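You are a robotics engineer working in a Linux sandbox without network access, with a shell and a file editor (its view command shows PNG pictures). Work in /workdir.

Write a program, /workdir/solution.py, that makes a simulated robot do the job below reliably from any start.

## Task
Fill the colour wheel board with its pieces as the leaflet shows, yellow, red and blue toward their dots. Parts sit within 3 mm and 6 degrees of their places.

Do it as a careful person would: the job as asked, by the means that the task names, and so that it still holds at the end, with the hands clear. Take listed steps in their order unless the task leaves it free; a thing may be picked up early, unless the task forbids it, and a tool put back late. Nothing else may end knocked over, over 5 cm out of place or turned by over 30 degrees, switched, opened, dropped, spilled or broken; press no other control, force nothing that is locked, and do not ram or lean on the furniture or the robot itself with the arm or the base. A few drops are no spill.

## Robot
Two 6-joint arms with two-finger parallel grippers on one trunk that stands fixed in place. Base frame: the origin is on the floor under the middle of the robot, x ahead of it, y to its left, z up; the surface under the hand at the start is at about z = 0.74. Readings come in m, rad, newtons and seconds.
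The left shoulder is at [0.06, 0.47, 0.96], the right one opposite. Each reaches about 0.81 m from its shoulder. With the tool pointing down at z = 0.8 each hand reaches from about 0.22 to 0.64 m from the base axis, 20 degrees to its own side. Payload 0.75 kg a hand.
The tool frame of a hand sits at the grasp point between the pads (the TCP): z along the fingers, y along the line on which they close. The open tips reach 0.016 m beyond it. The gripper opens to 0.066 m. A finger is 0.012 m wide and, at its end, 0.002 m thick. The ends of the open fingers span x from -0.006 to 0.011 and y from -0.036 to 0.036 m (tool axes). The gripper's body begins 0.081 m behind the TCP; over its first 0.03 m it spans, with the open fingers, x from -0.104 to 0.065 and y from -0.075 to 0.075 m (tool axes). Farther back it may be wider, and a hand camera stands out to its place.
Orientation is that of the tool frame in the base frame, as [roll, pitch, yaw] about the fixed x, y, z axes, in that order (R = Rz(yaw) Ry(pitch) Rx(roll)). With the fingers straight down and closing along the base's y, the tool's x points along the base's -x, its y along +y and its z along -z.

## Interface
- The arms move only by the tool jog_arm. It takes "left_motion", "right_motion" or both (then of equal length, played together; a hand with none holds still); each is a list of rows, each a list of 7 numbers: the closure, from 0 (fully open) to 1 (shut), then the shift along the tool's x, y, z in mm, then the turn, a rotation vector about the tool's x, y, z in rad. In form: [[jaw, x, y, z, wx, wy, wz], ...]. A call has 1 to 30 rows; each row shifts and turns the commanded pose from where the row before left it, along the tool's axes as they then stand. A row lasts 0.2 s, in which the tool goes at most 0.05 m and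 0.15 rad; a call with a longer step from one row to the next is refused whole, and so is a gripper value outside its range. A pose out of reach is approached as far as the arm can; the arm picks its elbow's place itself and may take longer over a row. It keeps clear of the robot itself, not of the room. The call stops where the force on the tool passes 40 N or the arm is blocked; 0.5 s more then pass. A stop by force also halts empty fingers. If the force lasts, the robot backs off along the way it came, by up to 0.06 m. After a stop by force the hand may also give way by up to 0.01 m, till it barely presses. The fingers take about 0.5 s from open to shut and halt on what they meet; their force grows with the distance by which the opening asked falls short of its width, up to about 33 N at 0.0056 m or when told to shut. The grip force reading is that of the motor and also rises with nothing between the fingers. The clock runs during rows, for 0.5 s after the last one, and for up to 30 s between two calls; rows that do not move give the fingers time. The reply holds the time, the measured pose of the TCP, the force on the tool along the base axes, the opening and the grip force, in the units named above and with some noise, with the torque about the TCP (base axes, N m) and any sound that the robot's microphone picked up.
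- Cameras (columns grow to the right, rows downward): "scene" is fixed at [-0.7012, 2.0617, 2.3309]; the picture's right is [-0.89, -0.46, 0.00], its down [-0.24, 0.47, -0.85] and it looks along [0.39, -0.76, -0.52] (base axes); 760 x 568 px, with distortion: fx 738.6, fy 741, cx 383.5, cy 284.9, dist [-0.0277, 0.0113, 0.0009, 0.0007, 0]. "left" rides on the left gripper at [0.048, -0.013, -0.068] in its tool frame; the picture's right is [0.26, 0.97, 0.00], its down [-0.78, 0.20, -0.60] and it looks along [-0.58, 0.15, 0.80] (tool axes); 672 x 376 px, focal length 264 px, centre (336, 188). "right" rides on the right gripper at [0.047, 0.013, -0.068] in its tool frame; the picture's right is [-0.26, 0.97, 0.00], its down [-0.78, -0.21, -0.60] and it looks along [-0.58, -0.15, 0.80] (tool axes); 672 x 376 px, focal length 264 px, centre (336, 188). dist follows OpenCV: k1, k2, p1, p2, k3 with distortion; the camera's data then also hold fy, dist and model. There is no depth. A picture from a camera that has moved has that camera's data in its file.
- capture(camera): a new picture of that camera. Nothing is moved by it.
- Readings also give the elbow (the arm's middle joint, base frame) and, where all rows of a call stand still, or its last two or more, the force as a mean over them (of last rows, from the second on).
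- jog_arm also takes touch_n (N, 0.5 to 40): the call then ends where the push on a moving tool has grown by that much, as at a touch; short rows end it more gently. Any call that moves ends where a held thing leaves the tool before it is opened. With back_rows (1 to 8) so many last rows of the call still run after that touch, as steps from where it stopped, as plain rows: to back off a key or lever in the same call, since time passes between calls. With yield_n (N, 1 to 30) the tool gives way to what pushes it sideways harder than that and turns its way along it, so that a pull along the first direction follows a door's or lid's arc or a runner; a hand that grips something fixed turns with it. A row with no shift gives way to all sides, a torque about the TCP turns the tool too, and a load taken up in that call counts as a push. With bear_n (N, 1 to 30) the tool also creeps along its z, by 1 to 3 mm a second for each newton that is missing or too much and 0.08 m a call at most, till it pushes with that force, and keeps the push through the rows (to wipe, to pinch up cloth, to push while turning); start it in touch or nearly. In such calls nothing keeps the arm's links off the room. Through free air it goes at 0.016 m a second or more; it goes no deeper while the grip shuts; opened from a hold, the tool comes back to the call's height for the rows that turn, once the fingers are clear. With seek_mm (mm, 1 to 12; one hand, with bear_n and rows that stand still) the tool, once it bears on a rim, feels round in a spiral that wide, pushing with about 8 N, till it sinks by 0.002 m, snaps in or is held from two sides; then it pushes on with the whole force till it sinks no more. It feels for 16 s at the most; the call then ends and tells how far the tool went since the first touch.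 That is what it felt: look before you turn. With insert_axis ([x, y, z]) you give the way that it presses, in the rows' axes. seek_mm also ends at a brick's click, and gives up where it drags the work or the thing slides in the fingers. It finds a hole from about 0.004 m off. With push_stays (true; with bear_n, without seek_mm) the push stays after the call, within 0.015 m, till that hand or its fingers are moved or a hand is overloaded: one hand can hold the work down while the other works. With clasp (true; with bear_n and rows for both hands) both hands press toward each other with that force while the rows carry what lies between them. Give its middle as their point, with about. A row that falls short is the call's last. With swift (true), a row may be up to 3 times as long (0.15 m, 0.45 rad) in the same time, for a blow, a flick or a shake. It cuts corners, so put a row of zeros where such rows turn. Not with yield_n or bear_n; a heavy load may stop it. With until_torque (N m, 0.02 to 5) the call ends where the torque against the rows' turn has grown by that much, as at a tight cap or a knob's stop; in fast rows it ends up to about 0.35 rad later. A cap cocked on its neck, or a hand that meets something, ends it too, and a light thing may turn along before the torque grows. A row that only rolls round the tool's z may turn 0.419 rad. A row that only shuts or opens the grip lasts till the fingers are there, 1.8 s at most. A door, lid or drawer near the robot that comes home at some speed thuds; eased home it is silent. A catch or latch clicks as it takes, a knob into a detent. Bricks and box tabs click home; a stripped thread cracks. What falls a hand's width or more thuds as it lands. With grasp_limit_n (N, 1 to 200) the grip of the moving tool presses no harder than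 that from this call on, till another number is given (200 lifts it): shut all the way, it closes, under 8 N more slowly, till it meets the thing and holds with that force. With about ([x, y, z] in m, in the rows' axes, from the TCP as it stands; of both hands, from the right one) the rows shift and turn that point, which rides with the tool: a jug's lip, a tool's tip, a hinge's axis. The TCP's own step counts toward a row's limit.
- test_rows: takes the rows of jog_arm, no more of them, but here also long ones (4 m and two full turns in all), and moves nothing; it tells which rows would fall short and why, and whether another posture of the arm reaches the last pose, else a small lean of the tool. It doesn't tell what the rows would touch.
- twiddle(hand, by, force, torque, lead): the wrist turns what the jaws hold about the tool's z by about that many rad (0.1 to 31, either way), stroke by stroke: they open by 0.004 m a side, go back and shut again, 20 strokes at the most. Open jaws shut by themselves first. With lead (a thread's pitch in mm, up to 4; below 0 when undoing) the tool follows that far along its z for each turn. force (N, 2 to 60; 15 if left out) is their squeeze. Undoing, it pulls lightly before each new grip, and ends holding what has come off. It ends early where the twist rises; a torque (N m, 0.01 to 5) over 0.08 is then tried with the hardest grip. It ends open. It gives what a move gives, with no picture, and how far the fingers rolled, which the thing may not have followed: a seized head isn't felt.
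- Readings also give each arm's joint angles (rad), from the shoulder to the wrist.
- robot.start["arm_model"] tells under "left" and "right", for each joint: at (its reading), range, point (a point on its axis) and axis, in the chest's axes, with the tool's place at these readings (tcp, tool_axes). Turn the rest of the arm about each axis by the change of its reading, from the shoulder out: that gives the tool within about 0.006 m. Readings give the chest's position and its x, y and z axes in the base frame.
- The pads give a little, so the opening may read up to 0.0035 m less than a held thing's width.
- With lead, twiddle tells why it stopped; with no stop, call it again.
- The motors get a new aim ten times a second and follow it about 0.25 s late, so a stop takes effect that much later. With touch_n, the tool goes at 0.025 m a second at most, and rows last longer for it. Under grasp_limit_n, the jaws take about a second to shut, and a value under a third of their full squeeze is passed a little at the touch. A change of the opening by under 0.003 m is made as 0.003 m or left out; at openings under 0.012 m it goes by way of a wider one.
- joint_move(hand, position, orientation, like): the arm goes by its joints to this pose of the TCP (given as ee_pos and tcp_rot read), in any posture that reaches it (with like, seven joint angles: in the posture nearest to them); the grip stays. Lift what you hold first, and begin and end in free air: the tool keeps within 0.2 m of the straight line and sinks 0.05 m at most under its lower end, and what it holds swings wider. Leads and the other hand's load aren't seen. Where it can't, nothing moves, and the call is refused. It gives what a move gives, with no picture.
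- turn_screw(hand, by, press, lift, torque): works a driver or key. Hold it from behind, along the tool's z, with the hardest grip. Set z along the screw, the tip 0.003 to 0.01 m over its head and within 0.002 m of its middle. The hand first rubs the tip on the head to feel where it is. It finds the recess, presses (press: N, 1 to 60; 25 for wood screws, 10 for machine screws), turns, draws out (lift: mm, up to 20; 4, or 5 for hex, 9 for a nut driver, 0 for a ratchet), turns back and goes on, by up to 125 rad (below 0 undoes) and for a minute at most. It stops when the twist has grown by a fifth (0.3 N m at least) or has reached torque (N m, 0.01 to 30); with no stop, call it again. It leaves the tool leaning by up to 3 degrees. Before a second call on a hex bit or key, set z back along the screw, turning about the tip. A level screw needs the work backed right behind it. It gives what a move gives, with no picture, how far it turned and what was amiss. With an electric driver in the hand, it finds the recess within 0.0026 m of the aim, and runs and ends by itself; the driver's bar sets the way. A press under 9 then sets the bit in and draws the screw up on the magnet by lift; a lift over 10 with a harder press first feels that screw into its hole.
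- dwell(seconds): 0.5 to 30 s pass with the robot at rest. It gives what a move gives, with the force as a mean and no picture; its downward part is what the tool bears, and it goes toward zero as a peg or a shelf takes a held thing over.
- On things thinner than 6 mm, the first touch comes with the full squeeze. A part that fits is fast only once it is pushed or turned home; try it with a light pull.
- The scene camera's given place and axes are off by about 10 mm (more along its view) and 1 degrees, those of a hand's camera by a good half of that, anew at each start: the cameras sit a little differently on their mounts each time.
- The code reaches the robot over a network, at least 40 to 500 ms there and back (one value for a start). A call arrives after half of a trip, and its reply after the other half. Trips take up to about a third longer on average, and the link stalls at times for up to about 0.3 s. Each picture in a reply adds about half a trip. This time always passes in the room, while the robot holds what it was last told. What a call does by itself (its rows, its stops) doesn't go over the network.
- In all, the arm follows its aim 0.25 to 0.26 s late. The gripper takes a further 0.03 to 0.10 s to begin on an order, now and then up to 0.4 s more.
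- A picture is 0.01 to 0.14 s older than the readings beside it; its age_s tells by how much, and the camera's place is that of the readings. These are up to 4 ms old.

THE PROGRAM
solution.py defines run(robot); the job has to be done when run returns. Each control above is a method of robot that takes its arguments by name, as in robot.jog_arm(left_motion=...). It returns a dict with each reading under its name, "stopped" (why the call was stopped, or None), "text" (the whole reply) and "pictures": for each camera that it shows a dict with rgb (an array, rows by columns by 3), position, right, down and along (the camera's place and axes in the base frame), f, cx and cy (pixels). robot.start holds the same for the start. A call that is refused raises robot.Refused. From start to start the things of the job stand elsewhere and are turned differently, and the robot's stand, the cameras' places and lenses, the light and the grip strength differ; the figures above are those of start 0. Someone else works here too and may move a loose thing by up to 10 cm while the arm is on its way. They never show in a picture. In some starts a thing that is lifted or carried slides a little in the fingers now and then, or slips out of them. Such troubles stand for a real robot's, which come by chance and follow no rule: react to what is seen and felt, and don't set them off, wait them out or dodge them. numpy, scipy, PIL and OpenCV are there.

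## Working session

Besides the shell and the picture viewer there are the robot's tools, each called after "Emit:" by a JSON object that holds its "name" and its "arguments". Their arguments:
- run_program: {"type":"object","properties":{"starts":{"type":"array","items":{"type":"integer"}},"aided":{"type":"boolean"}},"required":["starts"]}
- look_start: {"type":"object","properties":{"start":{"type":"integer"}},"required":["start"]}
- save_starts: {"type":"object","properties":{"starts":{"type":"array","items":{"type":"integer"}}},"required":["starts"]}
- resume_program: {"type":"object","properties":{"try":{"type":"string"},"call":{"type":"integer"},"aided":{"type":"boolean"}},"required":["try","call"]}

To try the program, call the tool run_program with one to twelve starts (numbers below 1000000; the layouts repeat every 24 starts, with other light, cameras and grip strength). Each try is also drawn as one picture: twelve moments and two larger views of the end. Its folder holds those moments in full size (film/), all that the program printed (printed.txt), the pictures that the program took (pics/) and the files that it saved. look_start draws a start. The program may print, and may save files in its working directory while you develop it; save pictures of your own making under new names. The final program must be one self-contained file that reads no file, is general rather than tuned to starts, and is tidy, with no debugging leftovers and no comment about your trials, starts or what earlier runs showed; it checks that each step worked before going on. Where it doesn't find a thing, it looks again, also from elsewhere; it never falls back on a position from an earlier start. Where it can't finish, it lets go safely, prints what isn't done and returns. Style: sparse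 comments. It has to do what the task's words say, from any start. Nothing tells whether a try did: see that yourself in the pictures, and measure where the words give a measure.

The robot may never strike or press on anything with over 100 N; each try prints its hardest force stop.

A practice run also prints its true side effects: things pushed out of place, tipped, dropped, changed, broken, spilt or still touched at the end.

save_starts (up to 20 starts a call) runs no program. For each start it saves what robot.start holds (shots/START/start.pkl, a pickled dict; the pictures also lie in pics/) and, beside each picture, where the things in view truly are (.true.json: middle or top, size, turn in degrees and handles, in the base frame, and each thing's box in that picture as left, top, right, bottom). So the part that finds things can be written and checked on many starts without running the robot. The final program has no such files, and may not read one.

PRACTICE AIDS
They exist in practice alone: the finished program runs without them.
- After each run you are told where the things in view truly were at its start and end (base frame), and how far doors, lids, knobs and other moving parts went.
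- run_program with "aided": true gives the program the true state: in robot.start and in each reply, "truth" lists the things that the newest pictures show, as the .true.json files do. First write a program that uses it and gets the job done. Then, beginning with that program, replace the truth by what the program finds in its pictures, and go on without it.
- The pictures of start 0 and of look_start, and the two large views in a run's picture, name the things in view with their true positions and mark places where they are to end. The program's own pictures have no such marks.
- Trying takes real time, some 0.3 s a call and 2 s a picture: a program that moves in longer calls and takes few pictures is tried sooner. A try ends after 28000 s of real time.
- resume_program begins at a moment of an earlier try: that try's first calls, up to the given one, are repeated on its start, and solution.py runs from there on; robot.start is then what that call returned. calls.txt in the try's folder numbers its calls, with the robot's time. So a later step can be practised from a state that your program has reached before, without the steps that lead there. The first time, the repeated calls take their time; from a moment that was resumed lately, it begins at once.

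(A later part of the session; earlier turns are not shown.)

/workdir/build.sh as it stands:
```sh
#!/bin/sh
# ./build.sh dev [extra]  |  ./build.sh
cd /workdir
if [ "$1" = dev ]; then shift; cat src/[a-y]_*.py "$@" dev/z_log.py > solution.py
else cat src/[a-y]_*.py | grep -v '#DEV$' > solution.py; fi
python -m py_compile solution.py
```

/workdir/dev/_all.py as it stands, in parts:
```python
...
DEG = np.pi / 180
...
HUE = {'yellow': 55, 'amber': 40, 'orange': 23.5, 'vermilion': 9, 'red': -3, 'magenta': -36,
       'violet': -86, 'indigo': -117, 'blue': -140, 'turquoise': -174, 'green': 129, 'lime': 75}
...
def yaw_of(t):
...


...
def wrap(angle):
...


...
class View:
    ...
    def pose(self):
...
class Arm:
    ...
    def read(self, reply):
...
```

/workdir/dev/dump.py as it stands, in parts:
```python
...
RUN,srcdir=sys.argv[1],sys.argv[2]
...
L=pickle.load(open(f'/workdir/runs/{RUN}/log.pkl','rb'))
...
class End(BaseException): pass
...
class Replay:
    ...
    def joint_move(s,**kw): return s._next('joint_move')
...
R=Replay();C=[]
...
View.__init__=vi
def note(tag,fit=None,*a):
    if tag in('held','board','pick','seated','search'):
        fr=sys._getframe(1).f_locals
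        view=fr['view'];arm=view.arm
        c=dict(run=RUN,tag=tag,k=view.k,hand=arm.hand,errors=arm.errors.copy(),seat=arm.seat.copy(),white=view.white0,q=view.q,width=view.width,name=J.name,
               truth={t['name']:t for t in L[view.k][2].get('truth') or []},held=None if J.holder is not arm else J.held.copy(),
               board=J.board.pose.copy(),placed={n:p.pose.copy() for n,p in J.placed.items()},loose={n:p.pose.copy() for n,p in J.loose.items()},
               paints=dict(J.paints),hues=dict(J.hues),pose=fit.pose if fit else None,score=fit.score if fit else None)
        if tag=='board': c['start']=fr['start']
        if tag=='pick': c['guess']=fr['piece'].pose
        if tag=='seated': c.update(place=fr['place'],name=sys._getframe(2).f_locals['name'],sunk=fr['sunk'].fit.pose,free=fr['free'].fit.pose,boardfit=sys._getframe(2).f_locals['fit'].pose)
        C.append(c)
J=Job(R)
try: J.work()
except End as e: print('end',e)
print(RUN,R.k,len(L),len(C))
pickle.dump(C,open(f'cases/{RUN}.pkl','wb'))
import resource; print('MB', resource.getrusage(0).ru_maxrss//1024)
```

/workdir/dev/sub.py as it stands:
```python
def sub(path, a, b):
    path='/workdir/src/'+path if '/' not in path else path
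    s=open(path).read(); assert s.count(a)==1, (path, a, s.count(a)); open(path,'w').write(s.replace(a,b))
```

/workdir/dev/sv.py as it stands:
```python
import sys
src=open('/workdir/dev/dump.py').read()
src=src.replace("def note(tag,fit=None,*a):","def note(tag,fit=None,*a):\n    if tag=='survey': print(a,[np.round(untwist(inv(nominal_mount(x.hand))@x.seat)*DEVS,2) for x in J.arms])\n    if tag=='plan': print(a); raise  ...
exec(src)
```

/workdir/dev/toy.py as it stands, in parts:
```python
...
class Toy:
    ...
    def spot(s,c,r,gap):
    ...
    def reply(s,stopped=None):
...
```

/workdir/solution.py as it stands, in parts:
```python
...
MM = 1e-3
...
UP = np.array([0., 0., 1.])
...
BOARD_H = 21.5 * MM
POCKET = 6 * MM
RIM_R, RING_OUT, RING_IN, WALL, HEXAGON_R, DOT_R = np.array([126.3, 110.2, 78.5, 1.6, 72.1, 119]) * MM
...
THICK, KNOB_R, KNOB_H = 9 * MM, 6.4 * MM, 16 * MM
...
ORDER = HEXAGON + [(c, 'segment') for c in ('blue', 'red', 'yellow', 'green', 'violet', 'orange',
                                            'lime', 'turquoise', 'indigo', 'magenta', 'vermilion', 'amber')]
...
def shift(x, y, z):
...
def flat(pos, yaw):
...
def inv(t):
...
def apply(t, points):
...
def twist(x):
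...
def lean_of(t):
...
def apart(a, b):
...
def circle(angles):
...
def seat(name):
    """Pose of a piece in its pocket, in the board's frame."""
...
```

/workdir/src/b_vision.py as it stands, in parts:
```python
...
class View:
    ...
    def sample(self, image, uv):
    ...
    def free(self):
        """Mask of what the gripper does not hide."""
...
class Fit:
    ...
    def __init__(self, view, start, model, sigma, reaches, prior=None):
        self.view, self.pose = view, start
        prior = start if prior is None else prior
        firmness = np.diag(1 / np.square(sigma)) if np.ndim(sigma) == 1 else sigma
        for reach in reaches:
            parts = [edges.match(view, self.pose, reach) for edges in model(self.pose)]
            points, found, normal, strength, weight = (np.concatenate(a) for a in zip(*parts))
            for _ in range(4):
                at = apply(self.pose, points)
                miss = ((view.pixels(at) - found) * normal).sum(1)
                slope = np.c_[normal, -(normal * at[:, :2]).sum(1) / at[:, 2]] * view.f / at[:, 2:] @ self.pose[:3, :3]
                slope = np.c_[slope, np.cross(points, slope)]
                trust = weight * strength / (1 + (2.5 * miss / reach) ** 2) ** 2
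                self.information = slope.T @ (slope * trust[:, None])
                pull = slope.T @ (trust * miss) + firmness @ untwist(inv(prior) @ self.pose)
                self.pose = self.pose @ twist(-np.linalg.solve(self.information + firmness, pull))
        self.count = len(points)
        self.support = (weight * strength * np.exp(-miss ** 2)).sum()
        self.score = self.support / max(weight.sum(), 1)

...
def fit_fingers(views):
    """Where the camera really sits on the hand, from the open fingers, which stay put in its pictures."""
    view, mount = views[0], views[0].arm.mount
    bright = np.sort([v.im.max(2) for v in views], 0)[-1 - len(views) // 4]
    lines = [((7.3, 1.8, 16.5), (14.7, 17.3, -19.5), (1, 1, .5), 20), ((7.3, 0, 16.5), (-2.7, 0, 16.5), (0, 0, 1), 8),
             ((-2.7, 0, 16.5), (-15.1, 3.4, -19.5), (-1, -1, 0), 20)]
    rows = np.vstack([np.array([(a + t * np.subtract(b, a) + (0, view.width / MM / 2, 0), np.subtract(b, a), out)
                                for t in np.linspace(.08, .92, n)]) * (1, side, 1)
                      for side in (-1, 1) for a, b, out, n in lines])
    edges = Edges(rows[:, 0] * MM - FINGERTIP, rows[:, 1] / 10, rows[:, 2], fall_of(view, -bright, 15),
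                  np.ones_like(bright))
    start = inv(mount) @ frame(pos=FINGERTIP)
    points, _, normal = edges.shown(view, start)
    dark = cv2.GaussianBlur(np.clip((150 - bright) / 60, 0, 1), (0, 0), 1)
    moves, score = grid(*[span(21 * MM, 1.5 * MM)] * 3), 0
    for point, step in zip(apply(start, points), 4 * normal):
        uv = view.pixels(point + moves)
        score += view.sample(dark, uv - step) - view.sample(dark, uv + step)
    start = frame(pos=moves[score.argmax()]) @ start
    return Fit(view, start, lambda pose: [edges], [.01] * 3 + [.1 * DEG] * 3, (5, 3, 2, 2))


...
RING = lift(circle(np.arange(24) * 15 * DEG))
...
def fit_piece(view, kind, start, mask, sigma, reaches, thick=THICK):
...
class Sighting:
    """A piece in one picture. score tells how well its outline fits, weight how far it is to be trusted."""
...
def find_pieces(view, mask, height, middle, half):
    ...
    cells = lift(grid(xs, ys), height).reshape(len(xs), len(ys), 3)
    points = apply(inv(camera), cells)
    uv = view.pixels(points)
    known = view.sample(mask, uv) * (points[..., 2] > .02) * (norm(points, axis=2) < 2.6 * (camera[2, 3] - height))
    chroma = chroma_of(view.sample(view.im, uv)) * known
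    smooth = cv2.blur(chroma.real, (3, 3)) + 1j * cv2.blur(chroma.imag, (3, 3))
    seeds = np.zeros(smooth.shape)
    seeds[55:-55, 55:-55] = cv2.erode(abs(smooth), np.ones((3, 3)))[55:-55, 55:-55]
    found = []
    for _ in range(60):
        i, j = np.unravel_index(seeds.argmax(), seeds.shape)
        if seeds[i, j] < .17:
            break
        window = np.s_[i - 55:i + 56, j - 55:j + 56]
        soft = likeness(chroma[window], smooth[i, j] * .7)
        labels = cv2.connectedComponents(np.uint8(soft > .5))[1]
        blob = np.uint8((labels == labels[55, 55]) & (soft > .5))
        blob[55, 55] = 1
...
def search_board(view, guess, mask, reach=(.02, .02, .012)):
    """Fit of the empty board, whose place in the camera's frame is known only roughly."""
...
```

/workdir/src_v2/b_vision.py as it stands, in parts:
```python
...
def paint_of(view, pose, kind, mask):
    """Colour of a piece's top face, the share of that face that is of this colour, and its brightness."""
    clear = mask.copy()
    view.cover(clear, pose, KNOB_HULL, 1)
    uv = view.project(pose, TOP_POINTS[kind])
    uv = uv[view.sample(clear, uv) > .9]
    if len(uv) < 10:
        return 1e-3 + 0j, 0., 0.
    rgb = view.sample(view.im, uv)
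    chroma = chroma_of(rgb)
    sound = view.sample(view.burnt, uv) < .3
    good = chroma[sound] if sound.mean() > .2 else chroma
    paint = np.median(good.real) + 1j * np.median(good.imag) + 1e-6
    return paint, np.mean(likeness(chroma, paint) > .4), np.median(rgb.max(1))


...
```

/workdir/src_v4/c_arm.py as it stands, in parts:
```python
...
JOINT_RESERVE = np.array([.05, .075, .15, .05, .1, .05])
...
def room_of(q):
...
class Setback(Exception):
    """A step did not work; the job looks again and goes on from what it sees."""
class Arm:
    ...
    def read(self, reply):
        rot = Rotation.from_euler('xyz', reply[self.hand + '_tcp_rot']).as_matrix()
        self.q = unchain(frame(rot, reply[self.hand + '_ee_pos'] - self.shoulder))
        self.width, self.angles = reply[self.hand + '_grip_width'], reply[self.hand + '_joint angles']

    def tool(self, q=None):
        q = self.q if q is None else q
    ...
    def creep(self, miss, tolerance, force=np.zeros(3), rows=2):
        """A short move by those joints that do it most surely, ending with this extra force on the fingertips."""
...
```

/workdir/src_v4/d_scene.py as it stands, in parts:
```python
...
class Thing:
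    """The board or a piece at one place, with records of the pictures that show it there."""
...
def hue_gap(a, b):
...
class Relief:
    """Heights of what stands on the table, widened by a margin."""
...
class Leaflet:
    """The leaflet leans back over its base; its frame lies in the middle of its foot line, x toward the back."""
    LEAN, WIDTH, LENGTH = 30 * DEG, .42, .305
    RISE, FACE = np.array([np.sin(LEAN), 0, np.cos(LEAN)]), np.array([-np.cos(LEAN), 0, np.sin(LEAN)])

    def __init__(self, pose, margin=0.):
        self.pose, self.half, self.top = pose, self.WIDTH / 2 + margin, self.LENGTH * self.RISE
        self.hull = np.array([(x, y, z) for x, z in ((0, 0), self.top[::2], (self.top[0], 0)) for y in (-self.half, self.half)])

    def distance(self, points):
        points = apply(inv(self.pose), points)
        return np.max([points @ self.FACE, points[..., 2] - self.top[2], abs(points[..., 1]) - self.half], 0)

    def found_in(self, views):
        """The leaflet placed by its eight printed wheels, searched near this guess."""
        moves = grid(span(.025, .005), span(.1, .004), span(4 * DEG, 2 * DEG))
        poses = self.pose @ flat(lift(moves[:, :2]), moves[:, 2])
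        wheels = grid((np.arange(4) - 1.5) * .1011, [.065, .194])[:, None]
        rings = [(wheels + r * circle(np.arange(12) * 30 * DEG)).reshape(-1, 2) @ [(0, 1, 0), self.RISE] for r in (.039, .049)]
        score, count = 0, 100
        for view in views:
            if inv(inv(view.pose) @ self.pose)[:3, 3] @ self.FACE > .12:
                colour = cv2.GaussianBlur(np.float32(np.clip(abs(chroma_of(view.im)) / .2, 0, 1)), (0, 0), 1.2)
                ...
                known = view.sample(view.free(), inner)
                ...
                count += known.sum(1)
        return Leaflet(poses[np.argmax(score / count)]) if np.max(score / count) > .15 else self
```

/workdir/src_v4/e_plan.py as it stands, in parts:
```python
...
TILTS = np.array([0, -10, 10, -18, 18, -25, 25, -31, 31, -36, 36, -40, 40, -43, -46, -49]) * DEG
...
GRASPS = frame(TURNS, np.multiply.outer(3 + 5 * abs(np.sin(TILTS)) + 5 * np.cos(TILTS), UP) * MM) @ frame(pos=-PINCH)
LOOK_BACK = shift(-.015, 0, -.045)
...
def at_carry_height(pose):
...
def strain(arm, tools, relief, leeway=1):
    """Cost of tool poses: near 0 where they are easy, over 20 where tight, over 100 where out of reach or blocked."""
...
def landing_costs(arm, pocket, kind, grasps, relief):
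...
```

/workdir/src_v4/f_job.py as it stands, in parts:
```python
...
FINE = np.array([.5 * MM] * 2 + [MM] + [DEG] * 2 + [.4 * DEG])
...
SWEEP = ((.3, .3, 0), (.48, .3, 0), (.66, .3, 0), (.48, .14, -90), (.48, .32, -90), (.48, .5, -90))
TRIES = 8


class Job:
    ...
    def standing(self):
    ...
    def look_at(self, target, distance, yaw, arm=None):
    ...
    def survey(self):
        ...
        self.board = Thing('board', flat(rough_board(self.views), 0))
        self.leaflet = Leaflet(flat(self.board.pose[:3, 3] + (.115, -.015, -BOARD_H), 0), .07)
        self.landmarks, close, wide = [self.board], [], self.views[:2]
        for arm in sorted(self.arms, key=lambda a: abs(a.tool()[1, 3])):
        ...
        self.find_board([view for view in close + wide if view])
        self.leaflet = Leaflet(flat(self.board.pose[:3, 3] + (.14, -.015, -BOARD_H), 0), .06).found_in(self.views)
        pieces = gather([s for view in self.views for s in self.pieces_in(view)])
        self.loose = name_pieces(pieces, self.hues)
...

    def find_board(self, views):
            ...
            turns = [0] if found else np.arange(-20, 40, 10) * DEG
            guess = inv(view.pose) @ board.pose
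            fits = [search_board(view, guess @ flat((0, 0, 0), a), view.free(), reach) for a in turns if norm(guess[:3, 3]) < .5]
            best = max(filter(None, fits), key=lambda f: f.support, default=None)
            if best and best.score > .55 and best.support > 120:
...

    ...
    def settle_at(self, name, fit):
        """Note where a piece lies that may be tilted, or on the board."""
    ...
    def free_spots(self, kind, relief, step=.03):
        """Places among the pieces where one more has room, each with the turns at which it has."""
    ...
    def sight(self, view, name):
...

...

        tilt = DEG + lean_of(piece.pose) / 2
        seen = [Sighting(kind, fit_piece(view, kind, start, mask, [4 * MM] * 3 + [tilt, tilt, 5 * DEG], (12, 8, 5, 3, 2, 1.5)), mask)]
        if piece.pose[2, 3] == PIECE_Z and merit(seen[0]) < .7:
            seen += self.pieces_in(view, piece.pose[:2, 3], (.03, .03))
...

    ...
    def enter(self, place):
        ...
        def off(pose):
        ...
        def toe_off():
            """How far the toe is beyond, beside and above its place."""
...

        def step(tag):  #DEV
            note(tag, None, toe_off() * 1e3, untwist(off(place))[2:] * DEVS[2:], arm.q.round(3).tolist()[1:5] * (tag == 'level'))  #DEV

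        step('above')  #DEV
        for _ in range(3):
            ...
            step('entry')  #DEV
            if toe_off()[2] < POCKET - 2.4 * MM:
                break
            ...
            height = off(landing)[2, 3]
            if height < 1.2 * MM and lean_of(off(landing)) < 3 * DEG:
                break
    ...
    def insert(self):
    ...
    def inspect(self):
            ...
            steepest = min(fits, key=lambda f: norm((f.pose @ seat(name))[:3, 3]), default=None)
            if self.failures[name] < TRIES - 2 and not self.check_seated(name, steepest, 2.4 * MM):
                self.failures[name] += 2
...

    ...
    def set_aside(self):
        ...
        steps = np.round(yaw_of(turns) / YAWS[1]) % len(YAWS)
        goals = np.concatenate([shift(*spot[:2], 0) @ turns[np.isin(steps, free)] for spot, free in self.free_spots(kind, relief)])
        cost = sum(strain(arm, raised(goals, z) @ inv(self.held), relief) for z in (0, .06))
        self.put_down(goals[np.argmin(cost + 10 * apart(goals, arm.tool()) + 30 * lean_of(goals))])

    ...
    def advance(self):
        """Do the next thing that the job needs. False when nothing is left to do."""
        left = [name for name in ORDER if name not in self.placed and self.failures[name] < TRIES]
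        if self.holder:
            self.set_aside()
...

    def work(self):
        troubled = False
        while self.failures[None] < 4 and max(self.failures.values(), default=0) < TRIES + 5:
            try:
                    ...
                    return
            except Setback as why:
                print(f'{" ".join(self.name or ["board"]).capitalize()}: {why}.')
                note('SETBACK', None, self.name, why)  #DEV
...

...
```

```bash
cd /workdir && export OMP_NUM_THREADS=1 && cat > dev/sv2.py <<'E'
import sys
src=open('/workdir/dev/dump.py').read()
src=src.replace("def note(tag,fit=None,*a):","""def note(tag,fit=None,*a):
    if tag=='survey':
        T={}
        for n,kw,r in L[:41]:
            for t in r.get('truth') or []: T[t['name']]=t
        bad=[n for n,p in J.loose.items() if ' '.join(n) in T and norm(p.pose[:2,3]-T[' '.join(n)]['centre'][:2])>.02]
        print(RUN[-2:],'leaf',round(J.leaflet.half-.21,2),np.round((J.leaflet.pose-J.board.pose)[:2,3]*1e3),round(yaw_of(J.leaflet.pose)/DEG),len(J.loose),bad,'minw %.1f'%min(p.weight for p in J.loose.values()),
              'dh',' '.join('%d'%round(wrap((J.hues[c,'segment']-HUE[c])*DEG)/DEG) for c in HUE))
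        raise End(0)
    return""").replace("pickle.dump(C","0 and pickle.dump(C").replace("print(RUN,R.k","0 and print(RUN,R.k").replace("print('end',e)","pass").replace("print('MB'","0 and print('MB'")
exec(src)
E
ls -d runs/01[89]_* | xargs -n1 basename | xargs -P2 -I{} python dev/sv2.py {} src_v4
```

```text
52 leaf 0.0 [145. -35.] 4 18 [] minw 1.7 dh -2 -1 -1 -1 0 0 0 -1 0 -1 -2 1
50 leaf 0.0 [150. -11.] 0 18 [] minw 2.3 dh -2 0 1 0 1 1 -1 -1 -1 -1 1 3
56 leaf 0.0 [150.  -3.] 2 18 [] minw 1.4 dh -3 -1 -2 -2 0 -2 -2 -3 -1 0 1 2
57 leaf 0.0 [152. -53.] 2 18 [] minw 2.0 dh -2 1 0 -1 0 -2 1 -1 -1 -1 -1 -1
58 leaf 0.0 [150.   1.] 2 18 [] minw 1.7 dh -4 -3 -3 -2 0 -1 -1 -2 0 0 1 2
59 leaf 0.0 [139. -38.] 2 18 [] minw 1.4 dh -3 -3 -3 -3 -1 -2 -4 -2 0 1 5 3
61 leaf 0.0 [149.   2.] 0 18 [] minw 1.6 dh 0 0 -1 0 1 2 2 1 0 -2 -4 0
63 leaf 0.0 [149.   1.] 0 18 [] minw 2.1 dh -3 -1 -1 -1 0 1 -1 -3 -1 -1 2 2
60 leaf 0.0 [140.   6.] 2 18 [] minw 1.6 dh -2 0 -1 0 1 -1 1 -1 -1 2 -3 2
64 leaf 0.0 [143. -14.] 2 18 [] minw 1.5 dh -3 -1 -3 -1 0 0 1 -1 0 -1 -2 2
65 leaf 0.0 [142.  -3.] 2 18 [] minw 1.3 dh -1 1 0 1 2 0 -8 -1 -1 -2 -3 -1
67 leaf 0.0 [152.  -3.] 2 18 [] minw 1.7 dh -1 -2 -2 -1 1 0 0 -1 0 -1 1 0
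68 leaf 0.0 [151.   0.] 0 18 [] minw 1.5 dh -2 0 -2 1 2 2 2 0 2 0 -4 0
69 leaf 0.0 [150.   0.] 0 18 [] minw 2.0 dh -3 0 -2 0 1 0 1 -1 2 -1 -3 2
71 leaf 0.0 [141. -11.] -4 18 [] minw 1.3 dh -4 -3 -3 -2 -1 -1 -1 -1 0 0 3 2
```

```bash
cd /workdir && python - <<'E'
import sys; sys.path.insert(0,'dev')
from sub import sub
sub('c_arm.py','''        self.width, self.angles = reply[self.hand + '_grip_width'], reply[self.hand + '_joint angles']
''','''        self.width, self.angles = reply[self.hand + '_grip_width'], reply[self.hand + '_joint angles']
        self.bearing = reply[self.hand + '_contact_force'][2]
''')
sub('f_job.py','''TRIES = 8
''','''TRIES = 8
HARD_PUSH = 17
''')
sub('f_job.py',"if toe_off()[2] < POCKET - 2.4 * MM:","if toe_off()[2] < POCKET - 2.4 * MM or arm.bearing > HARD_PUSH:")
sub('f_job.py',"if height < 1.2 * MM and lean_of(off(landing)) < 3 * DEG:","if (height < 1.2 * MM and lean_of(off(landing)) < 3 * DEG) or arm.bearing > HARD_PUSH:")
sub('f_job.py','''        left = [name for name in ORDER if name not in self.placed and self.failures[name] < TRIES]
''','''        # A piece that has used up its tries gets as many again after all the others.
        left = [name for limit in (TRIES, 2 * TRIES) for name in ORDER if name not in self.placed and self.failures[name] < limit]
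''')
sub('f_job.py',"default=0) < TRIES + 5:","default=0) < 2 * TRIES + 5:")
sub('f_job.py',"if self.failures[name] < TRIES - 2 and not","if self.failures[name] < 2 * TRIES - 2 and not")
sub('f_job.py','''            except Setback as why:
                print(f'{" ".join(self.name''','''            except (Setback, np.linalg.LinAlgError) as why:
                print(f'{" ".join(self.name''')
sub('f_job.py','''        goals = np.concatenate([shift(*spot[:2], 0) @ turns[np.isin(steps, free)] for spot, free in self.free_spots(kind, relief)])
''','''        goals = np.array([shift(*spot[:2], 0) @ pose for spot, free in self.free_spots(kind, relief) for pose in turns[np.isin(steps, free)]])
        if not len(goals):
            raise Setback('there is no room to lay it down')
''')
sub('f_job.py','''        self.leaflet = Leaflet(flat(self.board.pose[:3, 3] + (.115, -.015, -BOARD_H), 0), .07)
''','''        self.leaflet = Leaflet.behind(self.board, .025)
''')
sub('f_job.py','''        self.leaflet = Leaflet(flat(self.board.pose[:3, 3] + (.14, -.015, -BOARD_H), 0), .06).found_in(self.views)
''','''        self.leaflet = Leaflet.behind(self.board)
        if not self.leaflet.locate(self.views) and not self.failures[None]:
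            raise Setback('the leaflet was not found')
''')
sub('d_scene.py','''    def __init__(self, pose, margin=0.):
        self.pose, self.half, self.top = pose, self.WIDTH / 2 + margin, self.LENGTH * self.RISE
        self.hull = np.array([(x, y, z) for x, z in ((0, 0), self.top[::2], (self.top[0], 0)) for y in (-self.half, self.half)])

    def distance(self, points):
        points = apply(inv(self.pose), points)
        return np.max([points @ self.FACE, points[..., 2] - self.top[2], abs(points[..., 1]) - self.half], 0)

    def found_in(self, views):
        """The leaflet placed by its eight printed wheels, searched near this guess."""
''','''    TOP = LENGTH * RISE

    def __init__(self, board, margin=0.):
        """Till the leaflet is located, a wide strip behind the board counts as taken up by it."""
        self.pose = flat(board.pose[:3, 3] + (RIM_R + .014 - margin, -.015, -BOARD_H), 0)
        self.half = self.WIDTH / 2 + .06 + margin / 2

    @property
    def hull(self):
        return np.array([(x, y, z) for x, z in ((0, 0), self.TOP[::2], (self.TOP[0], 0)) for y in (-self.half, self.half)])

    def distance(self, points):
        points = apply(inv(self.pose), points)
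        return np.max([points @ self.FACE, points[..., 2] - self.TOP[2], abs(points[..., 1]) - self.half], 0)

    def locate(self, views):
        """Place the leaflet by its eight printed wheels. False if these pictures do not show them."""
''')
sub('d_scene.py','''np.array([-np.cos(LEAN), 0, np.sin(LEAN)])

    TOP''','''np.array([-np.cos(LEAN), 0, np.sin(LEAN)])
    TOP''')
sub('d_scene.py','''        return Leaflet(poses[np.argmax(score / count)]) if np.max(score / count) > .15 else self
''','''        if np.max(score / count) < .15:
            return False
        self.pose, self.half = poses[np.argmax(score / count)], self.WIDTH / 2
        return True
''')
sub('f_job.py','Leaflet.behind(self.board, .025)','Leaflet(self.board, .025)')
sub('f_job.py','Leaflet.behind(self.board)','Leaflet(self.board)')
E
./build.sh && python - <<'E'
import ast,re,collections
s=open('/workdir/solution.py').read(); t=ast.parse(s)
words=collections.Counter(re.findall(r'[A-Za-z_]\w*',s))
names=set()
for n in ast.walk(t):
    if isinstance(n,(ast.FunctionDef,ast.ClassDef)): names.add(n.name)
    if isinstance(n,ast.Name) and isinstance(n.ctx,ast.Store): names.add(n.id)
    if isinstance(n,ast.Attribute) and isinstance(n.ctx,ast.Store): names.add('.'+n.attr)
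    if isinstance(n,ast.arg): names.add(n.arg)
loads={('.'+n.attr) for n in ast.walk(t) if isinstance(n,ast.Attribute) and isinstance(n.ctx,ast.Load)}
print('once',[n for n in names if n[0]!='.' and words[n]<2],'attrs',[n for n in names if n[0]=='.' and n not in loads])
for f in ast.walk(t):
    if isinstance(f,ast.FunctionDef):
        st={n.id for n in ast.walk(f) if isinstance(n,ast.Name) and isinstance(n.ctx,ast.Store)}|{a.arg for a in ast.walk(f) if isinstance(a,ast.arg)}
        ld={n.id for n in ast.walk(f) if isinstance(n,ast.Name) and isinstance(n.ctx,ast.Load)}
        if st-ld-{'_','self'}: print(f.name,st-ld-{'_'})
print(len(s.splitlines()),[ (i+1,len(l)) for i,l in enumerate(s.splitlines()) if len(l)>130]); print(re.findall(r'.*(?:DEV|note\(|truth).*',s))
print(s.count('\n\n\n\n'), [i for i,(a,b,c) in enumerate(zip(s.splitlines(),s.splitlines()[1:],s.splitlines()[2:])) if not a and not b and c.startswith(' ')])
E
```

```text
once ['run'] attrs ['.count']
fit_fingers {'pose'}
1672 [(516, 133), (1029, 133), (1078, 133), (1308, 142), (1309, 132), (1380, 142), (1381, 141), (1384, 134), (1484, 136), (1554, 138), (1560, 131), (1593, 142)]
[]
0 [1473]
```

```bash
cd /workdir && awk 'length>124 && !/#DEV$/ {print FILENAME":"FNR": "$0}' src/*.py; grep -n -B3 -A6 'def step(tag)' src/f_job.py | cut -c1-100
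```

```text
src/b_vision.py:255:     return (view.sample(view.im, uv), view.sample(view.burnt, uv) < .3) if len(uv) > 9 else (np.zeros((1, 3)), np.ones(1, bool))
src/b_vision.py:394:     near = Sighting(kind, fit_piece(view, kind, start, mask, 2 * np.linalg.inv(spread.T @ spread), (12, 9, 6, 4, 3, 2.5, 2.5)), mask)
src/c_arm.py:107:             self.read(self.robot.joint_move(hand=self.hand, position=(self.shoulder + pose[:3, 3]).tolist(), like=self.angles,
src/c_arm.py:188:         cost += (np.minimum(room_of(self.q + steps) - np.minimum(room_of(self.q), -JOINT_RESERVE), 0) ** 2).sum(1) / .002 ** 2
src/d_scene.py:179:         rings = [(wheels + r * circle(np.arange(12) * 30 * DEG)).reshape(-1, 2) @ [(0, 1, 0), self.RISE] for r in (.039, .049)]
src/e_plan.py:11:         (-4, 16, 12), (8, 16, 12), (-10, 24, -5), (12, 24, -5), (-16, 32, -22), (15, 32, -22), (-22, 40, -38), (19, 40, -38),
src/e_plan.py:23: TOE = {kind: np.array([pick(OUTLINE[kind][:, 0]), 0, -THICK]) for kind, pick in (('segment', min), ('kite', max), ('triangle', max))}
src/e_plan.py:31: ENTRY = {kind: tipped(kind, 10 * DEG, short * MM, 2.3 * MM) for kind, short in (('segment', 6), ('kite', 3.5), ('triangle', 4))}
src/e_plan.py:72:     stages = [strain(arm, tools, relief) for tools in (at_carry_height(entry) @ GRASPS, entry @ GRASPS, pocket @ GRASPS @ LOOK_BACK)]
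src/f_job.py:34:         return Relief(self.board.pose, [p for name, p in self.standing().items() if name != without] + self.strays, self.leaflet)
src/f_job.py:119:             fits = [search_board(view, guess @ flat((0, 0, 0), a), view.free(), reach) for a in turns if norm(guess[:3, 3]) < .5]
src/f_job.py:161:                 if apart(piece.pose, known.pose) < .012 and piece.kind == known.kind and hue_gap(piece.hue, hues[name]) < 20:
src/f_job.py:187:                 found.append(search_piece(view, name[1], paint, mask, guesses, np.diag([5 * MM] * 2 + [7 * MM] + [14 * DEG] * 2 + [6 * DEG])))
src/f_job.py:189:         best = max((s for s in found if s.shown > .5 and hue_gap(s.hue, self.hues[name]) < 18), key=lambda s: s.score, default=None)
src/f_job.py:261:             alone = all(apart(sighting.fit.world, other.pose) > .012 or abs(sighting.fit.world - other.pose)[2, 3] > .005 for other in others)
src/f_job.py:262:             return sighting.score * (alone and sighting.kind == kind and sighting.shown > .4 and hue_gap(sighting.hue, self.hues[name]) < 20)
src/f_job.py:265:         seen = [Sighting(kind, fit_piece(view, kind, start, mask, [4 * MM] * 3 + [tilt, tilt, 5 * DEG], (12, 8, 5, 3, 2, 1.5)), mask)]
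src/f_job.py:371:             arm.creep(np.r_[max(-ahead, 0) * push - max(height - 2.5 * MM, 0) * UP, 0, 0, 0], FINE * (1, 1, .7, 2, 2, 1), 1.2 * push, 4)
src/f_job.py:419:         """Judge a placed piece by this fit of the board, and from more sides if in doubt. If not seated it counts as loose."""
src/f_job.py:445:             self.loose[name] = Thing(name[1], self.board.pose @ seat(name) @ (twist(offset) if proof > 0 else perches[np.argmin(spread)]))
src/f_job.py:451:         views = [self.look_at(self.board.pose[:3, 3] + (-.02 * (side == 0), .03 * side, 0), .2, -80 * side) for side in (1, -1, 0)]
src/f_job.py:485:         goals = np.array([shift(*spot[:2], 0) @ pose for spot, free in self.free_spots(kind, relief) for pose in turns[np.isin(steps, free)]])
src/f_job.py:505:         left = [name for limit in (TRIES, 2 * TRIES) for name in ORDER if name not in self.placed and self.failures[name] < limit]
355-            """How far the toe is beyond, beside and above its place."""
356-            return (apply(off(place), toe[None])[0] - toe) * (way, 1, 1)
357-
358:        def step(tag):  #DEV
359-            note(tag, None, toe_off() * 1e3, untwist(off(place))[2:] * DEVS[2:], arm.q.round(3).
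360-
361-        step('above')  #DEV
362-        for _ in range(3):
363-            arm.creep(arm.miss(place @ ENTRY[kind] @ inv(held)), FINE, rows=4)
364-            step('entry')  #DEV
```

```bash
cd /workdir && python - <<'E'
import sys; sys.path.insert(0,'dev')
from sub import sub
sub('b_vision.py','''    return (view.sample(view.im, uv), view.sample(view.burnt, uv) < .3) if len(uv) > 9 else (np.zeros((1, 3)), np.ones(1, bool))
''','''    if len(uv) < 10:
        return np.zeros((1, 3)), np.ones(1, bool)
    return view.sample(view.im, uv), view.sample(view.burnt, uv) < .3
''')
sub('b_vision.py','''    near = Sighting(kind, fit_piece(view, kind, start, mask, 2 * np.linalg.inv(spread.T @ spread), (12, 9, 6, 4, 3, 2.5, 2.5)), mask)
''','''    firmness = 2 * np.linalg.inv(spread.T @ spread)
    near = Sighting(kind, fit_piece(view, kind, start, mask, firmness, (12, 9, 6, 4, 3, 2.5, 2.5)), mask)
''')
sub('b_vision.py',"        self.count = len(points)\n","        self.count = len(points)  #DEV\n")
sub('b_vision.py',"lambda pose: [edges]","lambda _: [edges]")
sub('c_arm.py','''        try:
            self.read(self.robot.joint_move(hand=self.hand, position=(self.shoulder + pose[:3, 3]).tolist(), like=self.angles,
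                                            orientation=Rotation.from_matrix(pose[:3, :3]).as_euler('xyz').tolist()))
''','''        position, angles = self.shoulder + pose[:3, 3], Rotation.from_matrix(pose[:3, :3]).as_euler('xyz')
        try:
            self.read(self.robot.joint_move(hand=self.hand, position=position.tolist(), orientation=angles.tolist(),
                                            like=self.angles))
''')
sub('c_arm.py','''        cost += (np.minimum(room_of(self.q + steps) - np.minimum(room_of(self.q), -JOINT_RESERVE), 0) ** 2).sum(1) / .002 ** 2
''','''        overrun = np.minimum(room_of(self.q + steps) - np.minimum(room_of(self.q), -JOINT_RESERVE), 0)
        cost += (overrun ** 2).sum(1) / .002 ** 2
''')
sub('d_scene.py','''(wheels + r * circle(np.arange(12) * 30 * DEG)).reshape''','''(wheels + r * RING[::2, :2]).reshape''')
sub('e_plan.py','''        (-4, 16, 12), (8, 16, 12), (-10, 24, -5), (12, 24, -5), (-16, 32, -22), (15, 32, -22), (-22, 40, -38), (19, 40, -38),
        (29, 40, -48), (28, 18, -45), (-30, 40, -60), (-15, 75, -81), (15, 75, -81), (-15, 55, -81), (15, 55, -81),
        (-20, 75, -110), (20, 75, -110), (56, 12, -62), (56, 35, -62), (66, 12, -78), (66, 35, -78), (70, 35, -110),
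        (-95, 8, -85), (-95, 26, -85), (-70, 26, -82), (-45, 26, -81), (-104, 26, -110), (-104, 8, -110),
        (-70, 40, -150), (50, 40, -150), (-40, 45, -210), (40, 45, -210))]) * MM
''','''        (-4, 16, 12), (8, 16, 12), (-10, 24, -5), (12, 24, -5), (-16, 32, -22), (15, 32, -22), (-22, 40, -38),
        (19, 40, -38), (29, 40, -48), (28, 18, -45), (-30, 40, -60), (-15, 75, -81), (15, 75, -81), (-15, 55, -81),
        (15, 55, -81), (-20, 75, -110), (20, 75, -110), (56, 12, -62), (56, 35, -62), (66, 12, -78), (66, 35, -78),
        (70, 35, -110), (-95, 8, -85), (-95, 26, -85), (-70, 26, -82), (-45, 26, -81), (-104, 26, -110),
        (-104, 8, -110), (-70, 40, -150), (50, 40, -150), (-40, 45, -210), (40, 45, -210))]) * MM
''')
sub('e_plan.py','''-THICK]) for kind, pick in''','''-THICK])
       for kind, pick in''')
sub('e_plan.py','''2.3 * MM) for kind, short in''','''2.3 * MM)
         for kind, short in''')
sub('e_plan.py','''    stages = [strain(arm, tools, relief) for tools in (at_carry_height(entry) @ GRASPS, entry @ GRASPS, pocket @ GRASPS @ LOOK_BACK)]
    return np.max(stages + [landing_costs(arm, pocket, kind, GRASPS, relief).min(0)], 0) + (TILTS / (25 * DEG)) ** 2
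''','''    stages = (at_carry_height(entry) @ GRASPS, entry @ GRASPS, pocket @ GRASPS @ LOOK_BACK)
    costs = [strain(arm, stage, relief) for stage in stages] + [landing_costs(arm, pocket, kind, GRASPS, relief).min(0)]
    return np.max(costs, 0) + (TILTS / (25 * DEG)) ** 2
''')
F='f_job.py'
sub(F,'''        return Relief(self.board.pose, [p for name, p in self.standing().items() if name != without] + self.strays, self.leaflet)
''','''        pieces = [piece for name, piece in self.standing().items() if name != without]
        return Relief(self.board.pose, pieces + self.strays, self.leaflet)
''')
sub(F,'''            guess = inv(view.pose) @ board.pose
            fits = [search_board(view, guess @ flat((0, 0, 0), a), view.free(), reach) for a in turns if norm(guess[:3, 3]) < .5]
''','''            guesses = inv(view.pose) @ board.pose @ flat((0, 0, 0), turns)
            fits = [search_board(view, guess, view.free(), reach) for guess in guesses if norm(guess[:3, 3]) < .5]
''')
sub(F,'''                if apart(piece.pose, known.pose) < .012 and piece.kind == known.kind and hue_gap(piece.hue, hues[name]) < 20:
''','''                alike = piece.kind == known.kind and hue_gap(piece.hue, hues[name]) < 20
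                if alike and apart(piece.pose, known.pose) < .012:
''')
sub(F,"        found = []\n        for area","        found, spread = [], np.diag([5 * MM] * 2 + [7 * MM] + [14 * DEG] * 2 + [6 * DEG])\n        for area")
sub(F,"guesses, np.diag([5 * MM] * 2 + [7 * MM] + [14 * DEG] * 2 + [6 * DEG])))","guesses, spread))")
sub(F,'''        best = max((s for s in found if s.shown > .5 and hue_gap(s.hue, self.hues[name]) < 18), key=lambda s: s.score, default=None)
        if best and best.score > .4:
            self.settle_at(name, best.fit)
''','''        found = [s for s in found if s.score > .4 and s.shown > .5 and hue_gap(s.hue, self.hues[name]) < 18]
        if found:
            self.settle_at(name, max(found, key=lambda s: s.score).fit)
''')
sub(F,'''            alone = all(apart(sighting.fit.world, other.pose) > .012 or abs(sighting.fit.world - other.pose)[2, 3] > .005 for other in others)
            return sighting.score * (alone and sighting.kind == kind and sighting.shown > .4 and hue_gap(sighting.hue, self.hues[name]) < 20)
''','''            pose = sighting.fit.world
            alone = all(apart(pose, other.pose) > .012 or abs(pose - other.pose)[2, 3] > .005 for other in others)
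            alike = sighting.kind == kind and hue_gap(sighting.hue, self.hues[name]) < 20
            return sighting.score * (alone and alike and sighting.shown > .4)
''')
sub(F,'''        tilt = DEG + lean_of(piece.pose) / 2
        seen = [Sighting(kind, fit_piece(view, kind, start, mask, [4 * MM] * 3 + [tilt, tilt, 5 * DEG], (12, 8, 5, 3, 2, 1.5)), mask)]
''','''        sigma = [4 * MM] * 3 + [DEG + lean_of(piece.pose) / 2] * 2 + [5 * DEG]
        seen = [Sighting(kind, fit_piece(view, kind, start, mask, sigma, (12, 8, 5, 3, 2, 1.5)), mask)]
''')
sub(F,'''            arm.creep(np.r_[max(-ahead, 0) * push - max(height - 2.5 * MM, 0) * UP, 0, 0, 0], FINE * (1, 1, .7, 2, 2, 1), 1.2 * push, 4)
''','''            slide = max(-ahead, 0) * push - max(height - 2.5 * MM, 0) * UP
            arm.creep(np.r_[slide, 0, 0, 0], FINE * (1, 1, .7, 2, 2, 1), 1.2 * push, 4)
''')
sub(F,'''"""Judge a placed piece by this fit of the board, and from more sides if in doubt. If not seated it counts as loose."""''','''"""Judge a placed piece by this fit of the board, and from more sides if in doubt. If it fails it is loose."""''')
sub(F,'''            self.loose[name] = Thing(name[1], self.board.pose @ seat(name) @ (twist(offset) if proof > 0 else perches[np.argmin(spread)]))
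''','''            pose = twist(offset) if proof > 0 else perches[np.argmin(spread)]
            self.loose[name] = Thing(name[1], self.board.pose @ seat(name) @ pose)
''')
sub(F,'''        views = [self.look_at(self.board.pose[:3, 3] + (-.02 * (side == 0), .03 * side, 0), .2, -80 * side) for side in (1, -1, 0)]
''','''        stops = (((0, .03, 0), -80), ((0, -.03, 0), 80), ((-.02, 0, 0), 0))
        views = [self.look_at(self.board.pose[:3, 3] + offset, .2, yaw) for offset, yaw in stops]
''')
sub(F,'''self.free_spots(kind, relief) for pose in turns''','''self.free_spots(kind, relief)
                          for pose in turns''')
sub(F,'''        left = [name for limit in (TRIES, 2 * TRIES) for name in ORDER if name not in self.placed and self.failures[name] < limit]
''','''        left = [name for limit in (TRIES, 2 * TRIES) for name in ORDER
                if name not in self.placed and self.failures[name] < limit]
''')
sub(F,'''(tag == 'level'))  #DEV

''','''(tag == 'level'))  #DEV
''')
E
./build.sh && awk 'length>124 {print FNR": "$0}' solution.py; export OMP_NUM_THREADS=1; python dev/sv2.py 018_start57 src & python dev/dump.py 019_start67 src 2>&1 | tail -12; wait
```

```text
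57 leaf 0.0 [152. -53.] 2 18 [] minw 2.0 dh -2 1 0 -1 0 -2 1 -1 -1 -1 -1 -1
Orange triangle: it has slipped out of the fingers.
Red kite: it has slipped out of the fingers.
Blue segment: it has slipped out of the fingers.
Red segment: it has slipped out of the fingers.
end 314
019_start67 314 669 88
MB 370
```

```bash
cd /workdir && ./build.sh && rm -rf src_v5 && cp -r src src_v5 && md5sum solution.py
```

```text
9004b7a7f4a95919d03f97faa7c501fa  solution.py
```

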